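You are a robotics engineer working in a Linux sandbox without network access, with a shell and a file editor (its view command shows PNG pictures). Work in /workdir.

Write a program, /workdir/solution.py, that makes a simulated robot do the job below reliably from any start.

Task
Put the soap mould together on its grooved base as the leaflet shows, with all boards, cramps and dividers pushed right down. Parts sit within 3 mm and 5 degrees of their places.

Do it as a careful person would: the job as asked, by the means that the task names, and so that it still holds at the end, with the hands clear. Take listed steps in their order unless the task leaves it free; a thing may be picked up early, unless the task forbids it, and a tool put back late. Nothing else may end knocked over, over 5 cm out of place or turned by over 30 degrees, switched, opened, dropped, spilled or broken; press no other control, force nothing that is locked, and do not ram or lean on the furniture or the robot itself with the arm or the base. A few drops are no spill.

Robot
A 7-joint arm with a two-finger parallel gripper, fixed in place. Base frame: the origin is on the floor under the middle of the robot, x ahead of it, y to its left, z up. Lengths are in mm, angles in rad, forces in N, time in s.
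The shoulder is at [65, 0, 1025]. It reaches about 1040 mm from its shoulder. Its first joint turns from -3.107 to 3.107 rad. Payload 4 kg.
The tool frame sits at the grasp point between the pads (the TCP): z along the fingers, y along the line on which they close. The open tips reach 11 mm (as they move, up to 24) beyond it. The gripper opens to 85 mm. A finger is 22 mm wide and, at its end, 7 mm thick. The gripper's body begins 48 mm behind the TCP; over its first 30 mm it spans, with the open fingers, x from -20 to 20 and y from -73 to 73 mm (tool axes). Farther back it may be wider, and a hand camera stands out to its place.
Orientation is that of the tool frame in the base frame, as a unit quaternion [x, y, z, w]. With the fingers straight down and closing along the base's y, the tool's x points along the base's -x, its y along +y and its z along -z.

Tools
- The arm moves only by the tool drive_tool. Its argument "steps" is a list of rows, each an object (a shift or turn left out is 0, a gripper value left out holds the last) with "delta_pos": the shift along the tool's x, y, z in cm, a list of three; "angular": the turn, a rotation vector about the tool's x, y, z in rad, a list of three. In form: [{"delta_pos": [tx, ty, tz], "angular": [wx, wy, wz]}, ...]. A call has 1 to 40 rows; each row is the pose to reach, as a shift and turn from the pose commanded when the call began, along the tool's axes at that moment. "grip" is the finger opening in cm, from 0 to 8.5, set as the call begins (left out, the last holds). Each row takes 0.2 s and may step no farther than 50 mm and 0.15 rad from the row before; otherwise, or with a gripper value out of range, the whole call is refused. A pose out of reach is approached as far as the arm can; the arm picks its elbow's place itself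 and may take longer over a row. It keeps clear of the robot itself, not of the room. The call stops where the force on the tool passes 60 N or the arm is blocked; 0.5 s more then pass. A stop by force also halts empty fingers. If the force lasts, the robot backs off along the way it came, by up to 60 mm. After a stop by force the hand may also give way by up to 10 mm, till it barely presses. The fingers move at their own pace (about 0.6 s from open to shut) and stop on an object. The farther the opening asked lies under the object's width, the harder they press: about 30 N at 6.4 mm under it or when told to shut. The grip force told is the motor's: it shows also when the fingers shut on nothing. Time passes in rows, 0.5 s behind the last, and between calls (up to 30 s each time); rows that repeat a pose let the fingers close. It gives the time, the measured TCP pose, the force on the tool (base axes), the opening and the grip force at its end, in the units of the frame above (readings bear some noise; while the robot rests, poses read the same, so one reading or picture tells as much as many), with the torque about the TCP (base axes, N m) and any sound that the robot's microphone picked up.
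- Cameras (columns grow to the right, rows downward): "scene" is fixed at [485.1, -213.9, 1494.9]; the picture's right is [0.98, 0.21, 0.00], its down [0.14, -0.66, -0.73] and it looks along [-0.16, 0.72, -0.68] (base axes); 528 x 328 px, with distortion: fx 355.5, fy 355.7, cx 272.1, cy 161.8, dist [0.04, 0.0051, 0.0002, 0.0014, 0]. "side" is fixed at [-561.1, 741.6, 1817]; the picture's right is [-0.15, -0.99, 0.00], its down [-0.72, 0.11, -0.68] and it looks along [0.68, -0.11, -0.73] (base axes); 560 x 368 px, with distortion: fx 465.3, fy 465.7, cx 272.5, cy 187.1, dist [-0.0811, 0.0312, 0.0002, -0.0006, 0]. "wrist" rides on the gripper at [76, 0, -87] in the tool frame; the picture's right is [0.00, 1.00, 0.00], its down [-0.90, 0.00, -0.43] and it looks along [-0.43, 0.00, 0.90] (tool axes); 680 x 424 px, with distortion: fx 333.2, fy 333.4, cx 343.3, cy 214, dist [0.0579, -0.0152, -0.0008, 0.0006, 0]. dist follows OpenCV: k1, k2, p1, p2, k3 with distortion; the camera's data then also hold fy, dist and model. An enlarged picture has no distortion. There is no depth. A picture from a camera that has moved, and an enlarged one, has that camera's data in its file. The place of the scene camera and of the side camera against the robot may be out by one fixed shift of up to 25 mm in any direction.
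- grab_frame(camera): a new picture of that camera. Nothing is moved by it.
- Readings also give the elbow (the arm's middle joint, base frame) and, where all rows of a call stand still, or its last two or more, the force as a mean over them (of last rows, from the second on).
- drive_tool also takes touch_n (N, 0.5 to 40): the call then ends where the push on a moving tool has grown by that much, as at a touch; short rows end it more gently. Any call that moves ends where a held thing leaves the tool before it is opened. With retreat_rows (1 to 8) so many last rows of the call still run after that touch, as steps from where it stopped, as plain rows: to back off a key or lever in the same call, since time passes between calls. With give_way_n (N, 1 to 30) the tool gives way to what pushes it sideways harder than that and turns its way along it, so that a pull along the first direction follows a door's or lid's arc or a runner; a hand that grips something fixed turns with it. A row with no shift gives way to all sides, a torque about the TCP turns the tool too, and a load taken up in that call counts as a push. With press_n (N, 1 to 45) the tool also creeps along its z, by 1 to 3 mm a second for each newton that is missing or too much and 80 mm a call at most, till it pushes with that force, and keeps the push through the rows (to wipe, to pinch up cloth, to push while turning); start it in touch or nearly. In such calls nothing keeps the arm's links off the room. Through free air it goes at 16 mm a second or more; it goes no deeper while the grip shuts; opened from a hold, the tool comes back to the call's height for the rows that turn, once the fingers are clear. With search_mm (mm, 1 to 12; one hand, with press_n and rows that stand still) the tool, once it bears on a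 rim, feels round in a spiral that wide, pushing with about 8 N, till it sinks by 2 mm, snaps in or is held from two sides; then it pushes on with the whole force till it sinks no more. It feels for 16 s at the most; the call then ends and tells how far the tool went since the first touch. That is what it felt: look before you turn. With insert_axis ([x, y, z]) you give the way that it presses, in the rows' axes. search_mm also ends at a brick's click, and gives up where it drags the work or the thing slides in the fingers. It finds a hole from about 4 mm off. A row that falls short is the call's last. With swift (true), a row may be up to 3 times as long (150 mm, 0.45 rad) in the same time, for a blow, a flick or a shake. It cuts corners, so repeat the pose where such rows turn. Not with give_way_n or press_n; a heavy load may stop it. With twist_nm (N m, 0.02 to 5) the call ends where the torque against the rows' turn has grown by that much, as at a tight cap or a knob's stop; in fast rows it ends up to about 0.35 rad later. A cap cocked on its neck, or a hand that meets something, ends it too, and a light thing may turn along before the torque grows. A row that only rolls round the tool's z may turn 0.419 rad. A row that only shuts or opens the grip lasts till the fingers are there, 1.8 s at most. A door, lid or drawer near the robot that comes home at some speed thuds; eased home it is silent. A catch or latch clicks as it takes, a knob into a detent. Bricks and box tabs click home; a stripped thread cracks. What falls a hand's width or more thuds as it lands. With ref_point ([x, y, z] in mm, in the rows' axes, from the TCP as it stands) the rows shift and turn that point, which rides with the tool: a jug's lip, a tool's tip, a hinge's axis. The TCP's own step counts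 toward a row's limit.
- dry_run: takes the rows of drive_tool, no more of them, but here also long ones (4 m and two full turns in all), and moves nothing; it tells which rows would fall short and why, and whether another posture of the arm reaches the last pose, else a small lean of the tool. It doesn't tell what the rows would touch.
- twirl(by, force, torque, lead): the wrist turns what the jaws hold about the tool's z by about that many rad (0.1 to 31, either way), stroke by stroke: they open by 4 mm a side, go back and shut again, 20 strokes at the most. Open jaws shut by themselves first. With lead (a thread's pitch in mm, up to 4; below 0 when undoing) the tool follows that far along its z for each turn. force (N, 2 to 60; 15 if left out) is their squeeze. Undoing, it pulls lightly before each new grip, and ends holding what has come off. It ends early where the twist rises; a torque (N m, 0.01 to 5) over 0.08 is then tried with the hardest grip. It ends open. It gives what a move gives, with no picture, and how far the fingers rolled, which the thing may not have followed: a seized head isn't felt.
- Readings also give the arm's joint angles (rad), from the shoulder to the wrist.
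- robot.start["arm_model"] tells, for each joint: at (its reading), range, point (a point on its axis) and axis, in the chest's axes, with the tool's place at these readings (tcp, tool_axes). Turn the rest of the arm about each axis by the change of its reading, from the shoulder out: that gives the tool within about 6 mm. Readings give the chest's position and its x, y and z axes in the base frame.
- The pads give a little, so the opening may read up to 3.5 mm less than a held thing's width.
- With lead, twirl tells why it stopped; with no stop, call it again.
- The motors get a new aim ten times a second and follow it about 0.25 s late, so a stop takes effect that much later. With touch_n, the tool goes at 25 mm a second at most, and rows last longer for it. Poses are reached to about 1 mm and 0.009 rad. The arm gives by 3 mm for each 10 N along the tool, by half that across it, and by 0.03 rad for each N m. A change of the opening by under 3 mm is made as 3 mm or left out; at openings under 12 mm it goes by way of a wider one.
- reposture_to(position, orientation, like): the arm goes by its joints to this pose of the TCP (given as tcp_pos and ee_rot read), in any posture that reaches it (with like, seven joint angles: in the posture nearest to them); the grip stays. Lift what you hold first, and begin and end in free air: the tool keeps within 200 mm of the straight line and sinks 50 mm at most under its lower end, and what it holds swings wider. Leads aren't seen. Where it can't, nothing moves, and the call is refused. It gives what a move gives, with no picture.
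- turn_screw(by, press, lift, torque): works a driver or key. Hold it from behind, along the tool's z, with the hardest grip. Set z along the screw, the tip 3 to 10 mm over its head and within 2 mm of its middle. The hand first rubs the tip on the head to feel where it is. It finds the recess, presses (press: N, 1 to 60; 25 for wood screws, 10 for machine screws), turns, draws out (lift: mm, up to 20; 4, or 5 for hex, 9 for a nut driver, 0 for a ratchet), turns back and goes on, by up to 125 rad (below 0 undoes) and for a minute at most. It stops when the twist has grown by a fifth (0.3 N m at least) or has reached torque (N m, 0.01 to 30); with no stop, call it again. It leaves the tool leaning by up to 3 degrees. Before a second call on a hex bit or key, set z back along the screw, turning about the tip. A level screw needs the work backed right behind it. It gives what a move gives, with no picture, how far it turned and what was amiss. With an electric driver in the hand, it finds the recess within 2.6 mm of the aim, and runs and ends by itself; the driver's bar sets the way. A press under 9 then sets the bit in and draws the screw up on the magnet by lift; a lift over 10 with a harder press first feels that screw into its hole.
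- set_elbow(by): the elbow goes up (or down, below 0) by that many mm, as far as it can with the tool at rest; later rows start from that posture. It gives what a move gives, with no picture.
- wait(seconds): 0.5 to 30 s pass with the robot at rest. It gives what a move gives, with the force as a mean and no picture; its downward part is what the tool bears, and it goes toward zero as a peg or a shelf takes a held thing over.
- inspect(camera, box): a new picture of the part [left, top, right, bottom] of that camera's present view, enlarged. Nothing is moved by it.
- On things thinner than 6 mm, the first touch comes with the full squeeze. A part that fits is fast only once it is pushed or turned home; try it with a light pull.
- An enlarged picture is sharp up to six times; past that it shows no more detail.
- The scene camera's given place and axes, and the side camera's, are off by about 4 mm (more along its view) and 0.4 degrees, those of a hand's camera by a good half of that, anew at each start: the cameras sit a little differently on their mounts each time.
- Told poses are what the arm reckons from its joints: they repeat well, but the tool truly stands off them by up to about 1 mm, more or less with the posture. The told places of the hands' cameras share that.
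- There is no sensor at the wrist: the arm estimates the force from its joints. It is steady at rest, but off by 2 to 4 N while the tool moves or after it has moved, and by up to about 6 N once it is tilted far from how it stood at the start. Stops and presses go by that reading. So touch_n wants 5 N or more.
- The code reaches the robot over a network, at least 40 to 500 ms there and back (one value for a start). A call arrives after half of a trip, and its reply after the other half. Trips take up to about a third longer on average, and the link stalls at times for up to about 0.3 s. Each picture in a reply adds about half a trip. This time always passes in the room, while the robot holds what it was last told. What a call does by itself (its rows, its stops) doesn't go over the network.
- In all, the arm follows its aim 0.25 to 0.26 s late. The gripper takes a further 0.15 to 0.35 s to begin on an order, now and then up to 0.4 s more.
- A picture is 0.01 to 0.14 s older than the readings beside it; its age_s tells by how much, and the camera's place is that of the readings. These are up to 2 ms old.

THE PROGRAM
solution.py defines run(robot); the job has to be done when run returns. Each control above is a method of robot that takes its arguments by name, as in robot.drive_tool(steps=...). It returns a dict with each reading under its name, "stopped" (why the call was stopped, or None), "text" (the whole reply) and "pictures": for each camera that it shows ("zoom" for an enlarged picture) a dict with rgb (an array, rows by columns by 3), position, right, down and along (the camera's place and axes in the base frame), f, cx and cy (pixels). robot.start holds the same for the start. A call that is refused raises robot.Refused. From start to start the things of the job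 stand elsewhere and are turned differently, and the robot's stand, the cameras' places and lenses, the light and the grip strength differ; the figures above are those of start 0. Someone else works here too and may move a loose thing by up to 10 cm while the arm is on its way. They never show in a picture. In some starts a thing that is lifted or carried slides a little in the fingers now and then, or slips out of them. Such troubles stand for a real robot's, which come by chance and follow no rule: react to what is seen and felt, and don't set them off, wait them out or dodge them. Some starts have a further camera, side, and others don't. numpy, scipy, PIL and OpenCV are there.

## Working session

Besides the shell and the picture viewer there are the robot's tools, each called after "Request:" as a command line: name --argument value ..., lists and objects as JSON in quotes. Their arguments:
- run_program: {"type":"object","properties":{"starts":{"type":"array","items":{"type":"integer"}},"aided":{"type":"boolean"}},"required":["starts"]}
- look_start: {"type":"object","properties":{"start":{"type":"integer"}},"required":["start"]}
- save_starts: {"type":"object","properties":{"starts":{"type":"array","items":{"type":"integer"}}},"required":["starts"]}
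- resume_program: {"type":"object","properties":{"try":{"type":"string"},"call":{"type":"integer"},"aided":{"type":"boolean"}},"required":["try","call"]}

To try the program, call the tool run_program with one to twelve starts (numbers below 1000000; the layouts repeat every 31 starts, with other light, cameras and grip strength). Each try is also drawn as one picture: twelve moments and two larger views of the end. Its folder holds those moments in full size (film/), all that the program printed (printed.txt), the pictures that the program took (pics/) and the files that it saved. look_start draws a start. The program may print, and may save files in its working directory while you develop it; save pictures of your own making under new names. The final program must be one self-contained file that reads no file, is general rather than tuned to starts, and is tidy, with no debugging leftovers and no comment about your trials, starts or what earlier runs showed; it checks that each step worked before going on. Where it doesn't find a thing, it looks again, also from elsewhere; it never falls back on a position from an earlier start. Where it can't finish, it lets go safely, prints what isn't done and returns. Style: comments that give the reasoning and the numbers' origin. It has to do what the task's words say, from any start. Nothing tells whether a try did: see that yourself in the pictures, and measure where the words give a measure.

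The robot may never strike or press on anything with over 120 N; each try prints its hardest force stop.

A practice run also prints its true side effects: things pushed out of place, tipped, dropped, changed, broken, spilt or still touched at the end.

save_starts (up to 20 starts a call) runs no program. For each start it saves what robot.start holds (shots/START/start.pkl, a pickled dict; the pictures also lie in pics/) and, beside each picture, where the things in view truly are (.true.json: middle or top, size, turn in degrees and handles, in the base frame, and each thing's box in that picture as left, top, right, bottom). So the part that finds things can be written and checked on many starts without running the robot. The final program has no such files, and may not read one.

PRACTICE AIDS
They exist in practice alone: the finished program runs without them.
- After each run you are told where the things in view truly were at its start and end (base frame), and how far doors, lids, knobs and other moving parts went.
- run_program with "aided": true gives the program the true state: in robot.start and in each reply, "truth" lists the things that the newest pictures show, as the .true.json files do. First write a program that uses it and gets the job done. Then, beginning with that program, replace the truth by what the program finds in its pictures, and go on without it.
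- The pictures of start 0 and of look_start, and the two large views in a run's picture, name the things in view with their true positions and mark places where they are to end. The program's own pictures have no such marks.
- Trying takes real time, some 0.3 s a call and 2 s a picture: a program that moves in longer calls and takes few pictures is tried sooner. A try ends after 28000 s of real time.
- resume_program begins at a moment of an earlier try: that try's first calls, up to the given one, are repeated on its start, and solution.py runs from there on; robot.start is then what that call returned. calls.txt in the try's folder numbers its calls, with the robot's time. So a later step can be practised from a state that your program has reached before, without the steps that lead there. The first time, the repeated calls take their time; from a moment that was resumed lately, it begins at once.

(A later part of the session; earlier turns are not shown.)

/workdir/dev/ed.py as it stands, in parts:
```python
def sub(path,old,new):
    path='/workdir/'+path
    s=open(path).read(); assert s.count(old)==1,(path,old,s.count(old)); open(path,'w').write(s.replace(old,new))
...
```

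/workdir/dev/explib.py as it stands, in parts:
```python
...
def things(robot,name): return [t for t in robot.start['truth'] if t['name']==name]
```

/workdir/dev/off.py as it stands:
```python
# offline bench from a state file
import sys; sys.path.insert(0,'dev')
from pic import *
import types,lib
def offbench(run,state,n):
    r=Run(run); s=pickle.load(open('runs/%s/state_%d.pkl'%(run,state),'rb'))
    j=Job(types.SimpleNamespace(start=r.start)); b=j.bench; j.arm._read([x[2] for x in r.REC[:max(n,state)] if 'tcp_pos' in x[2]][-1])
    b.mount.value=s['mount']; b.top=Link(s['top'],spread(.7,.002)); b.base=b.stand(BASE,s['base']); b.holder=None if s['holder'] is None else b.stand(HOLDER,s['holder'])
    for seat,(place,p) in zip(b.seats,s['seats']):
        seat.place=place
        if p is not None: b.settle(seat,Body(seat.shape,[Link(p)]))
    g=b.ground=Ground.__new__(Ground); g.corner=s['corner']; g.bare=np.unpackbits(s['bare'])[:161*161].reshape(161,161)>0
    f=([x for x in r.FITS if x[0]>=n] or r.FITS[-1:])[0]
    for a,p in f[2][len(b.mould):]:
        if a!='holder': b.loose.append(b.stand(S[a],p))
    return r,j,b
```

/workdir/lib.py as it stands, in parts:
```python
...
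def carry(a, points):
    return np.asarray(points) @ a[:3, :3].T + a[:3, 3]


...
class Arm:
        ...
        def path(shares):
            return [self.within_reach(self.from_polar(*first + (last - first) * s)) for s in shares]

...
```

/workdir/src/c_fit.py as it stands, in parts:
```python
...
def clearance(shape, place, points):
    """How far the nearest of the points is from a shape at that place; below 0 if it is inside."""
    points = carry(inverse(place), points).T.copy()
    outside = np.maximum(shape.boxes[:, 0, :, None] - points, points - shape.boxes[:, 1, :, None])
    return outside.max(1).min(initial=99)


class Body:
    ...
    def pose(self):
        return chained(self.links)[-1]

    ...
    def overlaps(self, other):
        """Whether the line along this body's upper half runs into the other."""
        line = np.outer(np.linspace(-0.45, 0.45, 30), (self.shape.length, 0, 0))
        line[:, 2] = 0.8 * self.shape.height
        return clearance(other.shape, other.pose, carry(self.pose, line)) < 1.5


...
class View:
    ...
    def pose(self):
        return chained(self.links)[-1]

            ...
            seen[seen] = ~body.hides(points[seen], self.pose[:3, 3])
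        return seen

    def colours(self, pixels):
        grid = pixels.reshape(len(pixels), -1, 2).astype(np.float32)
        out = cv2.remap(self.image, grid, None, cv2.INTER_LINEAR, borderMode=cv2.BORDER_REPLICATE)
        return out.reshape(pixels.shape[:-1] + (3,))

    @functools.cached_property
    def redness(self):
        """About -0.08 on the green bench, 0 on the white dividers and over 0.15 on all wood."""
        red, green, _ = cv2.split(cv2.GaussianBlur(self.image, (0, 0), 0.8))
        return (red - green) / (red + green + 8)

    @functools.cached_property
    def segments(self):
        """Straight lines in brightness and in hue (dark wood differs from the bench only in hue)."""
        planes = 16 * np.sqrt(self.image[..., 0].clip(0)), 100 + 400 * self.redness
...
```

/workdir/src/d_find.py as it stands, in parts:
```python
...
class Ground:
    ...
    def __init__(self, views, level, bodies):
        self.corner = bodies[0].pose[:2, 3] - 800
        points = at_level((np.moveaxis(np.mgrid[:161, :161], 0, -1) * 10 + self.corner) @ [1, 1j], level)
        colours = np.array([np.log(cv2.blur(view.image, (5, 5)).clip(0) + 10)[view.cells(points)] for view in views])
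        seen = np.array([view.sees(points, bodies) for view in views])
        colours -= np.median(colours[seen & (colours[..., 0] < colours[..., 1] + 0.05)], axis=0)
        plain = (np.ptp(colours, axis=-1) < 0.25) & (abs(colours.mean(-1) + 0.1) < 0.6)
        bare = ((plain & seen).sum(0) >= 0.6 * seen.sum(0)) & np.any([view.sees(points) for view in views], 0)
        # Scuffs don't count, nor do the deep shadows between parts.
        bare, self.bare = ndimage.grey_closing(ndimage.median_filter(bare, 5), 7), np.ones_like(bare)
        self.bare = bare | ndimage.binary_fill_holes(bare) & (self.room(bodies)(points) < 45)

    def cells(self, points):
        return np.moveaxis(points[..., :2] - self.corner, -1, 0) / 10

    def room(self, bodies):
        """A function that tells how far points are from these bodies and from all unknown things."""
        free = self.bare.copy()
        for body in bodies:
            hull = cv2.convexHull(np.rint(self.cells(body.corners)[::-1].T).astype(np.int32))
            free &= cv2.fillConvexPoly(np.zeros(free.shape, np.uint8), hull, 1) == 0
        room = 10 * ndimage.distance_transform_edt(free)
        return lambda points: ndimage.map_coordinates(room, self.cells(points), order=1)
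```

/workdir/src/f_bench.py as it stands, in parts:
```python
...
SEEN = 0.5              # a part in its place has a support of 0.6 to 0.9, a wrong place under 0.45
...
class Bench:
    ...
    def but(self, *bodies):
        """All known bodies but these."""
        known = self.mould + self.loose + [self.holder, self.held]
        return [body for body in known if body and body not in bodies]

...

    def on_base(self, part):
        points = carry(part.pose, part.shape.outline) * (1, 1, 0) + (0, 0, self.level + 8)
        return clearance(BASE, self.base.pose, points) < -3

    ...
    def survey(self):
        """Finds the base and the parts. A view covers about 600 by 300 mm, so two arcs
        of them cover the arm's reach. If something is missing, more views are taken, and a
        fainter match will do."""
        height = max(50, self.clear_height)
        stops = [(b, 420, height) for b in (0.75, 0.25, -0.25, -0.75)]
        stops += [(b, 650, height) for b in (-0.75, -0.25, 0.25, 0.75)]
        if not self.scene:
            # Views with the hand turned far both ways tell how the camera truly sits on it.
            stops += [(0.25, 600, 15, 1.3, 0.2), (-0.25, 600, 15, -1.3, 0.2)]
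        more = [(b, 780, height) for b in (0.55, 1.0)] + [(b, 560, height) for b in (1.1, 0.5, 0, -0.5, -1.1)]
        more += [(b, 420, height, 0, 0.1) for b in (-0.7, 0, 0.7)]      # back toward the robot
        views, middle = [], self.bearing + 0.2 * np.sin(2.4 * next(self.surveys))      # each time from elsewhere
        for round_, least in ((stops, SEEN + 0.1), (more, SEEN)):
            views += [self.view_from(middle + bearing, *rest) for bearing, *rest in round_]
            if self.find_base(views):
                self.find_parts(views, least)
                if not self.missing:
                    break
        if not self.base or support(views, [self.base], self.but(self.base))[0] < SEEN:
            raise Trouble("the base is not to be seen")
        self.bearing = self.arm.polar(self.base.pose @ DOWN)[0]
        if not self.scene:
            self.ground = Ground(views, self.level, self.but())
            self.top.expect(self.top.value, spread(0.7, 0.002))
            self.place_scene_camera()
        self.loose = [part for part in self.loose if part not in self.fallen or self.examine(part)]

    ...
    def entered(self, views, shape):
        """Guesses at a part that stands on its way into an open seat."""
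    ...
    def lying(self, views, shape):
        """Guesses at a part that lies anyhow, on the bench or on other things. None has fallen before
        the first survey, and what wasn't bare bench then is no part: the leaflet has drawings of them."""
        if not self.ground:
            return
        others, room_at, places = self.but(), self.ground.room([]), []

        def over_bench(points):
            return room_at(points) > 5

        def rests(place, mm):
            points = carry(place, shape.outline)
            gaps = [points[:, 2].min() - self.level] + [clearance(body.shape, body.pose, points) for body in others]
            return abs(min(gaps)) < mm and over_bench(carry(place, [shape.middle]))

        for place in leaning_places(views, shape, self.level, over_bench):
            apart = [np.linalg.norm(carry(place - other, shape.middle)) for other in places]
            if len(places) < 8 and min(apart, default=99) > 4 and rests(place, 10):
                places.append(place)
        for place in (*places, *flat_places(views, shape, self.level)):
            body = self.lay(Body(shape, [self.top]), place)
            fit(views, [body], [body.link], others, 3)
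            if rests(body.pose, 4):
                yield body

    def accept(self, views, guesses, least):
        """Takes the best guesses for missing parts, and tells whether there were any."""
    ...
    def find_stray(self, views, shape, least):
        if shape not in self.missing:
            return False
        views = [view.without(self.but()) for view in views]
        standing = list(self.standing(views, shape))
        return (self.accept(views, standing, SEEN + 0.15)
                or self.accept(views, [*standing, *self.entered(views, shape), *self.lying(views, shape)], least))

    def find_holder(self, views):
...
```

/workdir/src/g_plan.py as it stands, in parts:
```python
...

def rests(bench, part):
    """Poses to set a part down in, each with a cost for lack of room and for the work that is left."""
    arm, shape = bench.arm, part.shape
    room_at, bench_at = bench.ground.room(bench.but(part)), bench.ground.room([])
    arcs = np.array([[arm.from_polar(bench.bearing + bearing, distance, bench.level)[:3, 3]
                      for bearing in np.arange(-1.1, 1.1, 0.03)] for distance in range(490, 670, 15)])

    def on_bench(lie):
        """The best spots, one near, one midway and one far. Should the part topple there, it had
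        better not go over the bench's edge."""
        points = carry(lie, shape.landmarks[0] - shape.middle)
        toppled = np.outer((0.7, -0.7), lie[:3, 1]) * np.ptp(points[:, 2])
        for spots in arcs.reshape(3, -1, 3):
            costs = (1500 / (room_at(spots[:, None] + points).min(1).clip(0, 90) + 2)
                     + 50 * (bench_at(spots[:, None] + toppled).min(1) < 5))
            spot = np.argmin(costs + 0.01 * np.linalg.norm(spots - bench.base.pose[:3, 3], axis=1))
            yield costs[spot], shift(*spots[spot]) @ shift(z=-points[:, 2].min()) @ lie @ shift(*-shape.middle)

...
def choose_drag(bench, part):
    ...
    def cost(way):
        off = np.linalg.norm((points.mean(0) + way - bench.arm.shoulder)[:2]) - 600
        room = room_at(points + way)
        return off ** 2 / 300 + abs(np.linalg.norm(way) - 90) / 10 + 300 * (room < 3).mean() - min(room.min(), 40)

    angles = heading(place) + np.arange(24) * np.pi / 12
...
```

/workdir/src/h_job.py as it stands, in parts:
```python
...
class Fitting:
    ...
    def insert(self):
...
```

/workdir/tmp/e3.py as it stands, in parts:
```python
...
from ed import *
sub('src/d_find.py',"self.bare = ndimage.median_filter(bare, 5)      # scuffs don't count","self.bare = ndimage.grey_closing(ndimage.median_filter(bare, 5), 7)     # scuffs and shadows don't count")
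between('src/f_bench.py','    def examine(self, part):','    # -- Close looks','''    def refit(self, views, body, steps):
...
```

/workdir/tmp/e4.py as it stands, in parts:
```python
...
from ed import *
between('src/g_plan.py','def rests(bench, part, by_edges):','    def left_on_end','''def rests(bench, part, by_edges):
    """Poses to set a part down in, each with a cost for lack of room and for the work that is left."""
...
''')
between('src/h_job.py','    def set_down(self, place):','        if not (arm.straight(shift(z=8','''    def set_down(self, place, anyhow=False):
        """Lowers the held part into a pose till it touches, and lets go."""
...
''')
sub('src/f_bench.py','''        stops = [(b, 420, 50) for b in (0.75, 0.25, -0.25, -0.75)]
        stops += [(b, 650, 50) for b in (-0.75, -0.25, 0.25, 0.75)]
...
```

```bash
cd /workdir && cat > tmp/e.py <<'EOF'
import sys; sys.path.insert(0,'/workdir/dev')
from ed import *
F='src/f_bench.py'; H='src/h_job.py'; G='src/g_plan.py'; C='src/c_fit.py'; D='src/d_find.py'
sub(C,'''        """Whether the line along this body's upper half runs into the other."""''',
'''        """Whether the line along this body's upper half runs into the other, or its edges run deep."""''')
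sub(C,'''        return clearance(other.shape, other.pose, carry(self.pose, line)) < 1.5
''','''        return (clearance(other.shape, other.pose, carry(self.pose, line)) < 1.5
                or clearance(other.shape, other.pose, carry(self.pose, self.shape.outline)) < -5)
''')
sub(D,'''        self.bare = bare | ndimage.binary_fill_holes(bare) & (self.room(bodies)(points) < 45)
''','''        self.bare = bare | ndimage.binary_fill_holes(bare) & (self.room(bodies)(points) < 45)

    @functools.cached_property
    def inland(self):
        """A function that tells how far points are from the bench's edge and other unknown things."""
        return self.room([])
''')
sub(D,'''        """A function that tells how far points are from these bodies and from all unknown things."""''',
'''        """The same as `inland`, with these bodies to keep away from as well."""''')
sub(F,'''        others, room_at, places = self.but(), self.ground.room([]), []

        def over_bench(points):
            return room_at(points) > 5

''','''        others, places = self.but(), []

''')
sub(F,'''and over_bench(carry(place, [shape.middle]))''','''and self.over_bench(carry(place, [shape.middle]))''')
sub(F,'''self.level, over_bench):''','''self.level, self.over_bench):''')
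sub(F,'''    def on_base(self, part):
''','''    def over_bench(self, points):
        return not self.ground or self.ground.inland(points) > 5

    def on_base(self, part):
''')
sub(F,'''        return (self.accept(views, standing, SEEN + 0.15)
                or self.accept(views, [*standing, *self.entered(views, shape), *self.lying(views, shape)], least))
''','''        faint = [body for body in standing if self.over_bench(body.pose[None, :3, 3])]
        return (self.accept(views, standing, SEEN + 0.15)
                or self.accept(views, [*faint, *self.entered(views, shape), *self.lying(views, shape)], least))
''')
sub(F,'''(more, SEEN)):''','''(more, SEEN + 0.05)):''')
sub(G,'''    room_at, bench_at = bench.ground.room(bench.but(part)), bench.ground.room([])
''','''    room_at = bench.ground.room(bench.but(part))
''')
sub(G,'''        """The best spots, one near, one midway and one far. Should the part topple there, it had
        better not go over the bench's edge."""
''','''        """The best spots, one near, one midway and one far."""
''')
sub(G,'''                     + 50 * (bench_at(spots[:, None] + toppled).min(1) < 5))
''','''                     + 50 * ~bench.over_bench(spots[:, None] + toppled).all(1) + brink(bench, spots))
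''')
sub(G,'''def rests(bench, part):
''','''def brink(bench, spots):
    """A cost for working near the bench's edge: a part that topples may tumble on for 200 mm."""
    return 0.3 * np.maximum(200 - bench.ground.inland(spots), 0)


def rests(bench, part):
''')
sub(G,'''        off = np.linalg.norm((points.mean(0) + way - bench.arm.shoulder)[:2]) - 600
        room = room_at(points + way)
        return off ** 2 / 300 + abs(np.linalg.norm(way) - 90) / 10 + 300 * (room < 3).mean() - min(room.min(), 40)
''','''        spot, room = points.mean(0) + way, room_at(points + way)
        off = np.linalg.norm((spot - bench.arm.shoulder)[:2]) - 600
        return (off ** 2 / 300 + abs(np.linalg.norm(way) - 90) / 10 + brink(bench, spot[None])[0] / 2
                + 300 * (room < 3).mean() - min(room.min(), 40))
''')
EOF
python3 tmp/e.py && python3 - <<'EOF'
p='/workdir/src/d_find.py'; s=open(p).read()
i=s.index('    @functools.cached_property\n    def inland'); j=s.index('    def cells(self, points):',i); k=s.index('    def room(self, bodies):')
s=s[:i]+s[j:k]+s[i:j]+s[k:]; open(p,'w').write(s)
EOF
./devbuild.sh; cat dev/mc.py | head -70; (python3 dev/refind.py '044_*' > tmp/r1.txt 2>&1 & python3 dev/refind.py '043_*' > tmp/r2.txt 2>&1; wait); cat tmp/r1.txt tmp/r2.txt | cut -c1-170
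```

```text
# Monte Carlo of the recovery planner: python3 dev/mc.py SHAPE count
import sys; sys.path.insert(0,'dev')
from off import *
import time
name,count=sys.argv[1],int(sys.argv[2]); shape=getattr(lib,name); rng=np.random.default_rng(int(sys.argv[3]) if len(sys.argv)>3 else 0)
runs=[d[5:] for d in sorted(glob.glob('runs/03[567]_*')) if os.path.exists(d+'/ground.pkl')]
out=[]
for k in range(count):
    run=runs[rng.integers(len(runs))]; r=Run(run); j=Job(types.SimpleNamespace(start=r.start)); b=j.bench
    f=r.FITS[0][2]; b.top=Link(shift(*f[0][1][:3,3]),spread(1,.01)); b.base=b.stand(BASE,f[0][1])
    for a,p in f[1:]:
        if a=='holder': b.holder=b.stand(HOLDER,p)
        else: b.loose.append(b.stand(S[a],p))
    g=b.ground=Ground.__new__(Ground); g.bare,g.corner=pickle.load(open('runs/%s/ground.pkl'%run,'rb'))[:2]
    idx=[i for i,s in enumerate(b.seats) if s.shape is shape]; n=idx[rng.integers(len(idx))]
    for seat in b.seats[:n]:
        p=[p for p in b.loose if p.shape is seat.shape][0]; b.lay(p,b.base.pose@seat.place); b.settle(seat,p)
    part=[p for p in b.loose if p.shape is shape][0]; home=part.pose[:3,3].copy(); room=g.room(b.but(part))
    for _ in range(3000):
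        c=home+(b.base.pose[:3,3]-home)*rng.uniform(0,1)**2+rng.normal(0,50,3); c[2]=b.level+shape.width/2
        place=shift(*c)@turn(z=heading(part.pose)+rng.normal(0,0.4))@turn(x=np.pi/2*rng.choice([-1,1]))@shift(*-shape.middle)
        if room(carry(place,shape.outline)).min()>3: break
    b.lay(part,place); seq=''; t=time.time(); pol=j.arm.polar(shift(*c)@turn(z=heading(place))@DOWN)
    if len(sys.argv)>4 and k!=int(sys.argv[4]): continue
    hist=[part.corners]
    try:
        for _ in range(7):
            if part.upright: break
            plan=choose_turn(b,part)
            if plan: b.lay(part,plan[1]); seq+='EFU'[abs(plan[1][2,:3]).argmax()]
            else: b.lay(part,shift(*choose_drag(b,part))@part.pose); seq+='d'
            hist.append(part.corners)
    except Trouble: seq+='X'
    if not(len(seq)<5 and seq[-1]=='U'):
        im=cv2.cvtColor(cv2.resize(g.bare.T.astype(np.uint8)*100,None,fx=2.5,fy=2.5,interpolation=0),8)
        for cs,col in (([x.corners for x in b.but(part)],(0,255,255)),(hist[1:],(255,128,0)),(hist[:1],(0,0,255))):
            for c in cs: cv2.polylines(im,[cv2.convexHull(((c[:,:2]-g.corner)/4).astype(np.int32))],True,col)
        cv2.circle(im,tuple(((j.arm.shoulder[:2]-g.corner)/4).astype(int).tolist()),5,(0,0,255),-1)
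        cv2.imwrite('tmp/mc_%s_%d.png'%(name,k),im[::-1][40:370,30:360])
    out.append(seq+('' if len(seq)<4 and seq[-1]=='U' else '(%d %s d%.0f y%.1f)'%(k,run[9:],pol[1],pol[3])))
    print(out[-1],end=' ',flush=True)
    if len(sys.argv)>4: break
print()
044_start143 119 7s missing [] [('short end', [580.0, 528.0, 748.0], '0.73/64')] | ['short end True [579.4 527.4 746.9]']
044_start143 244 8s missing [] [('cramp', [518.0, 196.0, 748.0], '0.83/73')] | ['cramp True [518.2 195.5 748.0]']
044_start143 319 8s missing [] [('cramp', [482.0, 381.0, 748.0], '0.79/99')] | ['cramp True [481.9 380.8 748.0]']
044_start143 359 9s missing ['cramp'] [] | []
044_start143 399 9s missing ['cramp'] [] | []
044_start143 437 7s missing ['cramp'] [] | []
044_start143 475 8s missing ['cramp'] [] | []
044_start143 500 9s missing ['cramp'] [] | []
044_start143 540 9s missing ['cramp'] [] | []
044_start143 578 9s missing ['cramp'] [] | []
044_start143 602 10s missing ['cramp'] [] | []
044_start143 650 10s missing ['cramp'] [] | []
044_start143 691 8s missing ['cramp'] [] | []
044_start152 82 14s missing [] [('long side', [234.0, 629.0, 762.0], '0.80/152'), ('cramp', [196.0, 497.0, 750.0], '0.79/86')] | ['long side True [234.6 628.4 761.7]', 'c
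044_start152 256 8s missing [] [('cramp', [197.0, 496.0, 751.0], '0.75/68'), ('cramp', [319.0, 383.0, 765.0], '0.65/71')] | ['cramp True [196.3 496.5 750.1]', 'cramp True
043_start130 159 9s missing [] [('cramp', [488.0, 171.0, 738.0], '0.78/83')] | ['cramp True [487.0 171.3 737.6]']
043_start131 218 7s missing [] [('cramp', [261.0, 488.0, 768.0], '0.62/77')] | ['cramp True [260.7 488.1 766.7]']
043_start131 457 5s missing [] [('short divider', [749.0, 245.0, 747.0], '0.83/42')] | ['short divider True [749.0 245.1 746.5]']
043_start131 487 4s missing [] [('short divider', [701.0, 112.0, 747.0], '0.80/52')] | ['short divider True [701.5 111.8 746.9]']
043_start132 174 9s missing [] [('cramp', [347.0, 393.0, 746.0], '0.81/93')] | ['cramp True [346.3 393.7 744.2]', 'cramp True [438.4 212.7 758.7]']
043_start132 253 9s missing [] [('cramp', [149.0, 559.0, 745.0], '0.82/67')] | ['cramp True [148.8 558.8 746.2]']
043_start132 319 9s missing [] [('cramp', [117.0, 714.0, 746.0], '0.75/91')] | ['cramp True [117.4 714.1 744.4]']
043_start132 386 8s missing [] [('cramp', [127.0, 471.0, 745.0], '0.80/53')] | []
043_start132 411 9s missing [] [('cramp', [126.0, 471.0, 744.0], '0.79/63')] | ['cramp True [126.7 470.5 744.7]']
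043_start138 79 6s missing [] [] | []
043_start138 167 5s missing [] [] | []
043_start138 225 4s missing [] [] | []
043_start138 300 4s missing [] [] | []
043_start138 513 3s missing [] [] | []
043_start140 49 7s missing [] [] | []
```

```bash
cd /workdir && (for s in CRAMP SIDE; do echo $s; timeout 270 python3 dev/mc.py $s 24; done > tmp/m1.txt 2>&1 & for s in END LONG SHORT; do echo $s; timeout 180 python3 dev/mc.py $s 16; done > tmp/m2.txt 2>&1; wait); cat tmp/m1.txt tmp/m2.txt
```

```text
CRAMP
EU EU EU EU EU EU EU EU EU EU EU EU EU EU EU EU EU EU EU EU EU EU EU EU 
SIDE
EU dEU dEU EU EU EU dEU EU ddEU(8 6 d758 y-0.4) EU EU EU EU EU EU dEU EU EU dEU EU EU EU EU dEU 
END
EU EU EU EU dEU EU EU EU EU EU EU EU EU FEU EU EU 
LONG
EU EU EU EU X(4 0 d653 y-0.4) EU EU EU EU FEU EU EU EU FEU X(14 2 d689 y3.1) EU 
SHORT
FEU EU EU FEU EU EU FEU EU dFEU(8 3 d751 y1.5) FEU EU FEU dEU EU FEU FEU 
```

```bash
cd /workdir && python3 -c "
import cv2,numpy as np
cv2.imwrite('tmp/a.png',cv2.resize(np.hstack([cv2.imread('tmp/mc_LONG_%d.png'%k) for k in (4,14)]),None,fx=1.5,fy=1.5))"
```

```text
(no output)
```

View /workdir/tmp/a.png

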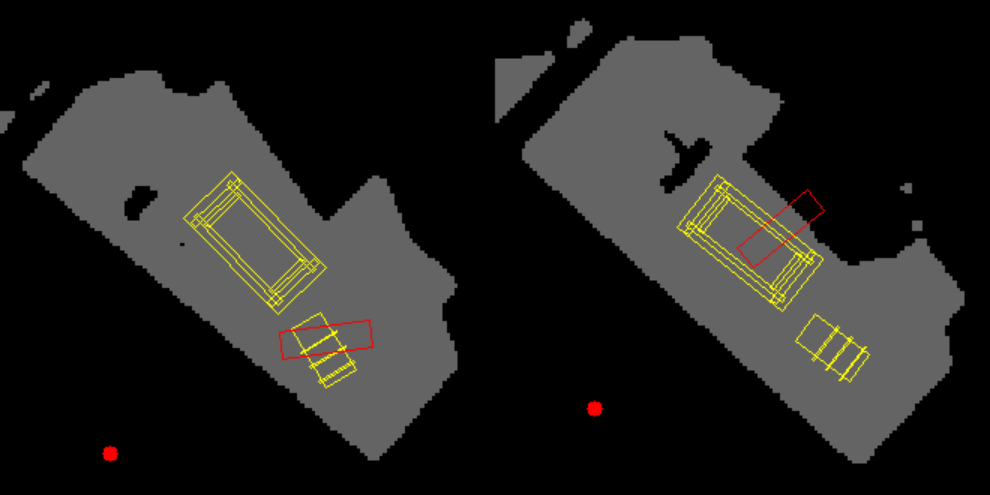

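Request:
run_program --starts '[154,155,156,157,158,159,160,161,162,163,164,165]'

```text
start 154: the program ran to its end; ended at 647 s after 455 calls; force stops 0; side effects: none; picture: runs/045_start154/film.png
truly, at the start (base frame, mm): grooved mould base middle [559.0, 205.0, 747.0], turned -77.0 degrees; long mould side middle [544.0, 432.0, 767.0], turned 4.0 degrees; short mould end middle [367.0, 264.0, 763.0], turned -180.0 degrees; dark wooden cramp middle [418.0, 87.0, 758.0], turned -168.0 degrees; long mould side middle [514.0, 483.0, 767.0], turned 7.0 degrees; short mould end middle [607.0, 580.0, 763.0], turned -55.0 degrees; dark wooden cramp middle [408.0, 296.0, 758.0], turned 6.0 degrees; long white divider middle [642.0, -59.0, 779.0], turned 15.0 degrees; short white divider middle [653.0, -102.0, 779.0], turned -75.0 degrees; short white divider middle [664.0, -146.0, 779.0], turned -75.0 degrees; short white divider middle [676.0, -189.0, 779.0], turned -75.0 degrees
truly, at the end (base frame, mm): grooved mould base middle [559.0, 205.0, 747.0], turned -77.0 degrees; long mould side middle [620.0, 218.0, 782.0], turned 103.0 degrees; short mould end middle [588.0, 85.0, 786.0], turned 103.0 degrees; dark wooden cramp middle [526.0, 347.0, 803.0], turned 103.0 degrees; long mould side middle [499.0, 190.0, 782.0], turned -77.0 degrees; short mould end middle [532.0, 324.0, 786.0], turned -77.0 degrees; dark wooden cramp middle [593.0, 61.0, 803.0], turned 103.0 degrees; long white divider middle [560.0, 204.0, 793.0], turned -77.0 degrees; short white divider middle [574.0, 147.0, 793.0], turned -77.0 degrees; short white divider middle [560.0, 204.0, 793.0], turned -77.0 degrees; short white divider middle [547.0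, 261.0, 793.0], turned 103.0 degrees; divider holder middle [659.0, -124.0, 751.0], turned -75.0 degrees
real 886 s

start 155: the program ran to its end; ended at 701 s after 594 calls; force stops 0; side effects: none; picture: runs/045_start155/film.png
truly, at the start (base frame, mm): grooved mould base middle [446.0, 563.0, 749.0], turned -46.0 degrees; long mould side middle [242.0, 668.0, 769.0], turned 53.0 degrees; short mould end middle [53.0, 782.0, 766.0], turned 26.0 degrees; dark wooden cramp middle [412.0, 373.0, 760.0], turned 66.0 degrees; long mould side middle [187.0, 683.0, 769.0], turned 49.0 degrees; short mould end middle [98.0, 676.0, 766.0], turned -35.0 degrees; dark wooden cramp middle [271.0, 522.0, 760.0], turned 44.0 degrees; long white divider middle [594.0, 336.0, 781.0], turned 32.0 degrees; short white divider middle [618.0, 298.0, 781.0], turned -58.0 degrees; short white divider middle [641.0, 260.0, 781.0], turned -58.0 degrees; short white divider middle [665.0, 221.0, 781.0], turned -58.0 degrees; divider holder middle [630.0, 279.0, 753.0], turned -58.0 degrees
truly, at the end (base frame, mm): grooved mould base middle [446.0, 563.0, 749.0], turned -46.0 degrees; long mould side middle [402.0, 521.0, 784.0], turned -46.0 degrees; short mould end middle [360.0, 652.0, 788.0], turned -46.0 degrees; dark wooden cramp middle [549.0, 459.0, 806.0], turned -46.0 degrees; long mould side middle [490.0, 607.0, 784.0], turned 134.0 degrees; short mould end middle [532.0, 476.0, 788.0], turned 134.0 degrees; dark wooden cramp middle [343.0, 669.0, 806.0], turned 134.0 degrees; long white divider middle [445.0, 565.0, 795.0], turned -46.0 degrees; short white divider middle [486.0, 523.0, 795.0], turned -47.0 degrees; short white divider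 middle [445.0, 565.0, 795.0], turned -48.0 degrees; short white divider middle [404.0, 607.0, 795.0], turned -46.0 degrees; divider holder middle [630.0, 279.0, 753.0], turned -58.0 degrees
real 1012 s ['138:row 16: held thing left tool; commanded ', '377:divider@49', '459:divider@69']

start 156: the program ran to its end; ended at 835 s after 581 calls; force stops 0; side effects: none; picture: runs/045_start156/film.png
truly, at the start (base frame, mm): grooved mould base middle [440.0, 413.0, 761.0], turned -52.0 degrees; long mould side middle [267.0, 551.0, 781.0], turned 42.0 degrees; short mould end middle [117.0, 669.0, 777.0], turned 151.0 degrees; dark wooden cramp middle [398.0, 257.0, 772.0], turned 40.0 degrees; long mould side middle [230.0, 600.0, 781.0], turned 39.0 degrees; short mould end middle [274.0, 785.0, 777.0], turned 174.0 degrees; dark wooden cramp middle [229.0, 369.0, 772.0], turned 55.0 degrees; long white divider middle [597.0, 164.0, 793.0], turned 61.0 degrees; short white divider middle [636.0, 143.0, 793.0], turned -29.0 degrees; short white divider middle [676.0, 121.0, 793.0], turned -29.0 degrees; short white divider middle [715.0, 99.0, 793.0], turned -29.0 degrees; divider holder middle [656.0, 132.0, 765.0], turned -29.0 degrees
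truly, at the end (base frame, mm): grooved mould base middle [440.0, 414.0, 761.0], turned -52.0 degrees; long mould side middle [488.0, 452.0, 796.0], turned 128.0 degrees; short mould end middle [364.0, 511.0, 799.0], turned -52.0 degrees; dark wooden cramp middle [349.0, 530.0, 817.0], turned -52.0 degrees; long mould side middle [390.0, 376.0, 796.0], turned -52.0 degrees; short mould end middle [514.0, 317.0, 799.0], turned 128.0 degrees; dark wooden cramp middle [530.0, 298.0, 817.0], turned -52.0 degrees; long white divider middle [439.0, 415.0, 807.0], turned -52.0 degrees; short white divider middle [439.0, 415.0, 807.0], turned -52.0 degrees; short white divider middle [475.0, 368.0, 807.0], turned -53.0 degrees; short white divider middle [403.0, 461.0, 807.0], turned -55.0 degrees; divider holder middle [656.0, 132.0, 765.0], turned -29.0 degrees; leaflet middle [605.0, 608.0, 883.0], turned -51.0 degrees
real 1030 s ['202:row 8: held thing left tool; commanded p', '271:row 7: held thing left tool; commanded p', '388:short divider is not in its place', '515:short divider has slid too deep between ']

start 157: the program ran to its end; ended at 475 s after 450 calls; force stops 0; side effects: none; picture: runs/045_start157/film.png
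truly, at the start (base frame, mm): grooved mould base middle [473.0, 441.0, 742.0], turned -39.0 degrees; long mould side middle [291.0, 584.0, 762.0], turned 50.0 degrees; short mould end middle [210.0, 741.0, 758.0], turned 40.0 degrees; dark wooden cramp middle [471.0, 235.0, 753.0], turned 64.0 degrees; long mould side middle [283.0, 661.0, 762.0], turned 49.0 degrees; short mould end middle [132.0, 637.0, 758.0], turned 121.0 degrees; dark wooden cramp middle [280.0, 387.0, 753.0], turned 15.0 degrees; long white divider middle [639.0, 201.0, 774.0], turned 53.0 degrees; short white divider middle [675.0, 174.0, 774.0], turned -37.0 degrees; short white divider middle [711.0, 147.0, 774.0], turned -37.0 degrees; short white divider middle [747.0, 120.0, 774.0], turned -37.0 degrees
truly, at the end (base frame, mm): grooved mould base middle [473.0, 441.0, 742.0], turned -39.0 degrees; long mould side middle [434.0, 393.0, 777.0], turned -39.0 degrees; short mould end middle [378.0, 519.0, 780.0], turned -39.0 degrees; dark wooden cramp middle [588.0, 349.0, 798.0], turned -39.0 degrees; long mould side middle [512.0, 490.0, 777.0], turned 141.0 degrees; short mould end middle [570.0, 365.0, 780.0], turned 141.0 degrees; dark wooden cramp middle [359.0, 534.0, 798.0], turned 141.0 degrees; long white divider middle [475.0, 441.0, 788.0], turned -39.0 degrees; short white divider middle [429.0, 479.0, 788.0], turned 141.0 degrees; short white divider middle [475.0, 442.0, 788.0], turned -39.0 degrees; short white divider middle [521.0, 405.0, 788.0], turned -40.0 degrees; divider holder middle [692.0, 161.0, 746.0], turned -37.0 degrees; leaflet middle [650.0, 589.0, 863.0], turned -46.0 degrees
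real 718 s

start 158: the program ran to its end; ended at 571 s after 532 calls; force stops 0; side effects: none; picture: runs/045_start158/film.png
truly, at the start (base frame, mm): grooved mould base middle [510.0, 441.0, 753.0], turned -48.0 degrees; long mould side middle [360.0, 598.0, 773.0], turned 38.0 degrees; short mould end middle [248.0, 768.0, 770.0], turned 162.0 degrees; dark wooden cramp middle [428.0, 260.0, 764.0], turned 38.0 degrees; long mould side middle [327.0, 617.0, 773.0], turned 40.0 degrees; short mould end middle [256.0, 625.0, 770.0], turned 143.0 degrees; dark wooden cramp middle [312.0, 410.0, 764.0], turned 41.0 degrees; long white divider middle [642.0, 189.0, 785.0], turned 51.0 degrees; short white divider middle [676.0, 160.0, 785.0], turned -39.0 degrees; short white divider middle [711.0, 132.0, 785.0], turned -39.0 degrees; short white divider middle [746.0, 103.0, 785.0], turned -39.0 degrees
truly, at the end (base frame, mm): grooved mould base middle [510.0, 441.0, 753.0], turned -48.0 degrees; long mould side middle [464.0, 399.0, 788.0], turned -48.0 degrees; short mould end middle [593.0, 350.0, 792.0], turned 132.0 degrees; dark wooden cramp middle [411.0, 550.0, 809.0], turned 132.0 degrees; long mould side middle [556.0, 483.0, 788.0], turned 132.0 degrees; short mould end middle [428.0, 532.0, 792.0], turned -48.0 degrees; dark wooden cramp middle [609.0, 333.0, 809.0], turned 132.0 degrees; long white divider middle [511.0, 440.0, 799.0], turned -48.0 degrees; short white divider middle [551.0, 396.0, 799.0], turned 132.0 degrees; short white divider middle [472.0, 484.0, 799.0], turned -48.0 degrees; short white divider middle [511.0, 440.0, 799.0], turned -48.0 degrees; divider holder middle [694.0, 146.0, 757.0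], turned -40.0 degrees; leaflet middle [775.0, 553.0, 875.0], turned -29.0 degrees
real 827 s ['36:row 8: held thing left tool; commanded p', '61:fingers met something beside long side']

start 159: the program ran to its end; ended at 579 s after 532 calls; force stops 0; side effects: none; picture: runs/045_start159/film.png
truly, at the start (base frame, mm): grooved mould base middle [344.0, 476.0, 756.0], turned -40.0 degrees; long mould side middle [188.0, 625.0, 776.0], turned 47.0 degrees; short mould end middle [52.0, 607.0, 773.0], turned -30.0 degrees; dark wooden cramp middle [269.0, 316.0, 767.0], turned 45.0 degrees; long mould side middle [143.0, 629.0, 776.0], turned 49.0 degrees; short mould end middle [19.0, 743.0, 773.0], turned -80.0 degrees; dark wooden cramp middle [195.0, 441.0, 767.0], turned 48.0 degrees; long white divider middle [564.0, 306.0, 788.0], turned 49.0 degrees; short white divider middle [598.0, 276.0, 788.0], turned -41.0 degrees; short white divider middle [632.0, 247.0, 788.0], turned -41.0 degrees; short white divider middle [666.0, 218.0, 788.0], turned -41.0 degrees; divider holder middle [615.0, 262.0, 760.0], turned -41.0 degrees
truly, at the end (base frame, mm): grooved mould base middle [344.0, 476.0, 756.0], turned -40.0 degrees; long mould side middle [305.0, 427.0, 791.0], turned -40.0 degrees; short mould end middle [440.0, 397.0, 795.0], turned 140.0 degrees; dark wooden cramp middle [458.0, 382.0, 812.0], turned 140.0 degrees; long mould side middle [384.0, 523.0, 791.0], turned 140.0 degrees; short mould end middle [250.0, 553.0, 795.0], turned -39.0 degrees; dark wooden cramp middle [231.0, 569.0, 812.0], turned 140.0 degrees; long white divider middle [344.0, 475.0, 802.0], turned 141.0 degrees; short white divider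 middle [299.0, 513.0, 802.0], turned -39.0 degrees; short white divider middle [344.0, 475.0, 802.0], turned -40.0 degrees; short white divider middle [390.0, 438.0, 802.0], turned -40.0 degrees; divider holder middle [615.0, 262.0, 760.0], turned -41.0 degrees
real 805 s ['120:row 15: held thing left tool; commanded ', '444:row 7: held thing left tool; commanded p']

start 160: the program ran to its end; ended at 535 s after 509 calls; force stops 0; side effects: none; picture: runs/045_start160/film.png
truly, at the start (base frame, mm): grooved mould base middle [531.0, 377.0, 752.0], turned -52.0 degrees; long mould side middle [395.0, 570.0, 772.0], turned 45.0 degrees; short mould end middle [105.0, 598.0, 768.0], turned -151.0 degrees; dark wooden cramp middle [450.0, 179.0, 763.0], turned 32.0 degrees; long mould side middle [360.0, 639.0, 772.0], turned 43.0 degrees; short mould end middle [202.0, 709.0, 768.0], turned -1.0 degrees; dark wooden cramp middle [322.0, 339.0, 763.0], turned 53.0 degrees; long white divider middle [696.0, 173.0, 784.0], turned 33.0 degrees; short white divider middle [720.0, 135.0, 784.0], turned -57.0 degrees; short white divider middle [745.0, 97.0, 784.0], turned -57.0 degrees; short white divider middle [770.0, 60.0, 784.0], turned -57.0 degrees
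truly, at the end (base frame, mm): grooved mould base middle [531.0, 377.0, 752.0], turned -52.0 degrees; long mould side middle [580.0, 415.0, 787.0], turned 128.0 degrees; short mould end middle [607.0, 280.0, 790.0], turned 128.0 degrees; dark wooden cramp middle [440.0, 491.0, 808.0], turned 128.0 degrees; long mould side middle [482.0, 338.0, 787.0], turned -52.0 degrees; short mould end middle [455.0, 473.0, 790.0], turned -52.0 degrees; dark wooden cramp middle [623.0, 261.0, 808.0], turned 128.0 degrees; long white divider middle [531.0, 377.0, 798.0], turned -52.0 degrees; short white divider middle [494.0, 424.0, 798.0], turned -52.0 degrees; short white divider middle [531.0, 377.0, 798.0], turned -52.0 degrees; short white divider middle [567.0, 331.0, 798.0], turned -52.0 degrees; divider holder middle [733.0, 116.0, 756.0], turned -57.0 degrees
real 794 s ['57:ng side@15']

start 161: the program ran to its end; ended at 637 s after 529 calls; force stops 0; side effects: none; picture: runs/045_start161/film.png
truly, at the start (base frame, mm): grooved mould base middle [660.0, 180.0, 748.0], turned -87.0 degrees; long mould side middle [650.0, 414.0, 768.0], turned 9.0 degrees; short mould end middle [478.0, 542.0, 764.0], turned 158.0 degrees; dark wooden cramp middle [503.0, 173.0, 759.0], turned 2.0 degrees; long mould side middle [654.0, 468.0, 768.0], turned 7.0 degrees; short mould end middle [634.0, 628.0, 764.0], turned 111.0 degrees; dark wooden cramp middle [532.0, 277.0, 759.0], turned 5.0 degrees; long white divider middle [676.0, -59.0, 780.0], turned 20.0 degrees; short white divider middle [692.0, -101.0, 780.0], turned -70.0 degrees; short white divider middle [707.0, -143.0, 780.0], turned -70.0 degrees; short white divider middle [723.0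, -185.0, 780.0], turned -70.0 degrees; divider holder middle [700.0, -122.0, 752.0], turned -70.0 degrees
truly, at the end (base frame, mm): grooved mould base middle [660.0, 180.0, 748.0], turned -87.0 degrees; long mould side middle [722.0, 184.0, 783.0], turned 93.0 degrees; short mould end middle [654.0, 303.0, 786.0], turned -87.0 degrees; dark wooden cramp middle [668.0, 33.0, 804.0], turned 93.0 degrees; long mould side middle [598.0, 177.0, 783.0], turned -87.0 degrees; short mould end middle [667.0, 58.0, 786.0], turned 93.0 degrees; dark wooden cramp middle [652.0, 327.0, 804.0], turned 93.0 degrees; long white divider middle [660.0, 181.0, 794.0], turned -87.0 degrees; short white divider middle [663.0, 122.0, 794.0], turned -88.0 degrees; short white divider middle [658.0, 240.0, 794.0], turned -87.0 degrees; short white divider middle [660.0, 181.0, 794.0], turned -87.0 degrees; divider holder middle [699.0, -122.0, 752.0], turned -70.0 degrees
real 900 s ['78:long side has shifted in fingers', '80:down2', '501:divider@49']

start 162: the program ran to its end; ended at 565 s after 473 calls; force stops 0; side effects: none; picture: runs/045_start162/film.png
truly, at the start (base frame, mm): grooved mould base middle [454.0, 560.0, 757.0], turned 141.0 degrees; long mould side middle [253.0, 703.0, 778.0], turned 47.0 degrees; short mould end middle [14.0, 694.0, 774.0], turned 41.0 degrees; dark wooden cramp middle [383.0, 371.0, 768.0], turned 4.0 degrees; long mould side middle [223.0, 734.0, 778.0], turned 46.0 degrees; short mould end middle [137.0, 821.0, 774.0], turned -70.0 degrees; dark wooden cramp middle [261.0, 488.0, 768.0], turned -101.0 degrees; long white divider middle [559.0, 312.0, 789.0], turned 65.0 degrees; short white divider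 middle [600.0, 294.0, 789.0], turned -25.0 degrees; short white divider middle [641.0, 275.0, 789.0], turned -25.0 degrees; short white divider middle [682.0, 256.0, 789.0], turned -25.0 degrees; divider holder middle [621.0, 284.0, 761.0], turned -25.0 degrees
truly, at the end (base frame, mm): grooved mould base middle [454.0, 560.0, 757.0], turned 141.0 degrees; long mould side middle [414.0, 513.0, 792.0], turned -39.0 degrees; short mould end middle [549.0, 483.0, 796.0], turned 141.0 degrees; dark wooden cramp middle [339.0, 653.0, 814.0], turned -39.0 degrees; long mould side middle [492.0, 609.0, 793.0], turned 141.0 degrees; short mould end middle [358.0, 638.0, 796.0], turned -39.0 degrees; dark wooden cramp middle [568.0, 469.0, 814.0], turned -39.0 degrees; long white divider middle [453.0, 561.0, 803.0], turned 141.0 degrees; short white divider middle [453.0, 561.0, 804.0], turned 142.0 degrees; short white divider middle [407.0, 598.0, 804.0], turned 140.0 degrees; short white divider middle [499.0, 524.0, 803.0], turned -39.0 degrees; divider holder middle [621.0, 284.0, 761.0], turned -24.0 degrees
real 813 s

start 163: the program ran to its end; ended at 965 s after 671 calls; force stops 0; side effects: none; picture: runs/045_start163/film.png
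truly, at the start (base frame, mm): grooved mould base middle [473.0, 441.0, 750.0], turned -45.0 degrees; long mould side middle [321.0, 600.0, 770.0], turned 42.0 degrees; short mould end middle [157.0, 582.0, 766.0], turned -40.0 degrees; dark wooden cramp middle [438.0, 212.0, 761.0], turned 40.0 degrees; long mould side middle [250.0, 610.0, 770.0], turned 42.0 degrees; short mould end middle [154.0, 678.0, 766.0], turned 109.0 degrees; dark wooden cramp middle [315.0, 398.0, 761.0], turned -143.0 degrees; long white divider middle [611.0, 179.0, 782.0], turned 26.0 degrees; short white divider middle [631.0, 139.0, 782.0], turned -64.0 degrees; short white divider middle [650.0, 98.0, 782.0], turned -64.0 degrees; short white divider middle [670.0, 58.0, 782.0], turned -64.0 degrees; divider holder middle [641.0, 118.0, 754.0], turned -64.0 degrees
truly, at the end (base frame, mm): grooved mould base middle [473.0, 441.0, 750.0], turned -45.0 degrees; long mould side middle [430.0, 396.0, 785.0], turned -45.0 degrees; short mould end middle [561.0, 354.0, 788.0], turned 135.0 degrees; dark wooden cramp middle [370.0, 545.0, 806.0], turned 135.0 degrees; long mould side middle [517.0, 485.0, 785.0], turned 135.0 degrees; short mould end middle [387.0, 528.0, 788.0], turned -45.0 degrees; dark wooden cramp middle [578.0, 337.0, 806.0], turned 135.0 degrees; long white divider middle [474.0, 441.0, 796.0], turned 135.0 degrees; short white divider middle [432.0, 483.0, 796.0], turned -45.0 degrees; short white divider middle [474.0, 441.0, 796.0], turned -45.0 degrees; short white divider middle [516.0, 399.0, 796.0], turned -45.0 degrees; divider holder middle [641.0, 118.0, 754.0], turned -64.0 degrees
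real 1168 s ['37:row 25: held thing left tool; commanded ', '83:down0', '109:down2', '248:row 15: held thing left tool; commanded ', '287:down0', '312:down2']

start 164: the program ran to its end; ended at 577 s after 500 calls; force stops 0; side effects: none; picture: runs/045_start164/film.png
truly, at the start (base frame, mm): grooved mould base middle [476.0, 524.0, 742.0], turned -47.0 degrees; long mould side middle [276.0, 660.0, 762.0], turned 35.0 degrees; short mould end middle [219.0, 831.0, 758.0], turned -147.0 degrees; dark wooden cramp middle [349.0, 332.0, 753.0], turned 39.0 degrees; long mould side middle [240.0, 708.0, 762.0], turned 38.0 degrees; short mould end middle [89.0, 716.0, 758.0], turned 143.0 degrees; dark wooden cramp middle [339.0, 439.0, 753.0], turned 47.0 degrees; long white divider middle [591.0, 259.0, 774.0], turned 21.0 degrees; short white divider middle [608.0, 217.0, 774.0], turned -69.0 degrees; short white divider middle [624.0, 175.0, 774.0], turned -69.0 degrees; short white divider middle [640.0, 134.0, 774.0], turned -69.0 degrees
truly, at the end (base frame, mm): grooved mould base middle [476.0, 524.0, 742.0], turned -47.0 degrees; long mould side middle [431.0, 482.0, 777.0], turned -47.0 degrees; short mould end middle [560.0, 434.0, 781.0], turned 133.0 degrees; dark wooden cramp middle [576.0, 416.0, 798.0], turned 133.0 degrees; long mould side middle [523.0, 566.0, 777.0], turned 133.0 degrees; short mould end middle [394.0, 615.0, 781.0], turned -47.0 degrees; dark wooden cramp middle [377.0, 632.0, 798.0], turned 133.0 degrees; long white divider middle [477.0, 525.0, 788.0], turned 133.0 degrees; short white divider middle [477.0, 524.0, 788.0], turned -48.0 degrees; short white divider middle [437.0,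 568.0, 788.0], turned -48.0 degrees; short white divider middle [517.0, 481.0, 788.0], turned -48.0 degrees; divider holder middle [616.0, 196.0, 746.0], turned -69.0 degrees
real 852 s ['35:row 27: held thing left tool; commanded ', '157:ort end@69']

start 165: the program ran to its end; ended at 543 s after 426 calls; force stops 0; side effects: none; picture: runs/045_start165/film.png
truly, at the start (base frame, mm): grooved mould base middle [425.0, 427.0, 759.0], turned -49.0 degrees; long mould side middle [234.0, 537.0, 779.0], turned 46.0 degrees; short mould end middle [104.0, 583.0, 776.0], turned -167.0 degrees; dark wooden cramp middle [381.0, 217.0, 770.0], turned 44.0 degrees; long mould side middle [193.0, 548.0, 779.0], turned 46.0 degrees; short mould end middle [166.0, 719.0, 776.0], turned -148.0 degrees; dark wooden cramp middle [247.0, 277.0, 770.0], turned 51.0 degrees; long white divider middle [574.0, 226.0, 791.0], turned 45.0 degrees; short white divider middle [606.0, 194.0, 791.0], turned -45.0 degrees; short white divider middle [638.0, 162.0, 791.0], turned -45.0 degrees; short white divider middle [669.0, 130.0, 791.0], turned -45.0 degrees
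truly, at the end (base frame, mm): grooved mould base middle [425.0, 428.0, 759.0], turned -49.0 degrees; long mould side middle [378.0, 388.0, 794.0], turned -49.0 degrees; short mould end middle [506.0, 335.0, 798.0], turned 130.0 degrees; dark wooden cramp middle [521.0, 317.0, 815.0], turned 130.0 degrees; long mould side middle [472.0, 469.0, 794.0], turned 131.0 degrees; short mould end middle [346.0, 522.0, 798.0], turned -50.0 degrees; dark wooden cramp middle [329.0, 540.0, 815.0], turned -49.0 degrees; long white divider middle [425.0, 429.0, 805.0], turned -49.0 degrees; short white divider middle [464.0, 384.0, 805.0], turned -49.0 degrees; short white divider middle [425.0, 429.0, 805.0], turned -50.0 degrees; short white divider middle [387.0, 474.0, 805.0], turned -50.0 degrees; divider holder middle [622.0, 178.0, 763.0], turned -45.0 degrees
real 739 s ['204:cramp@69']
```

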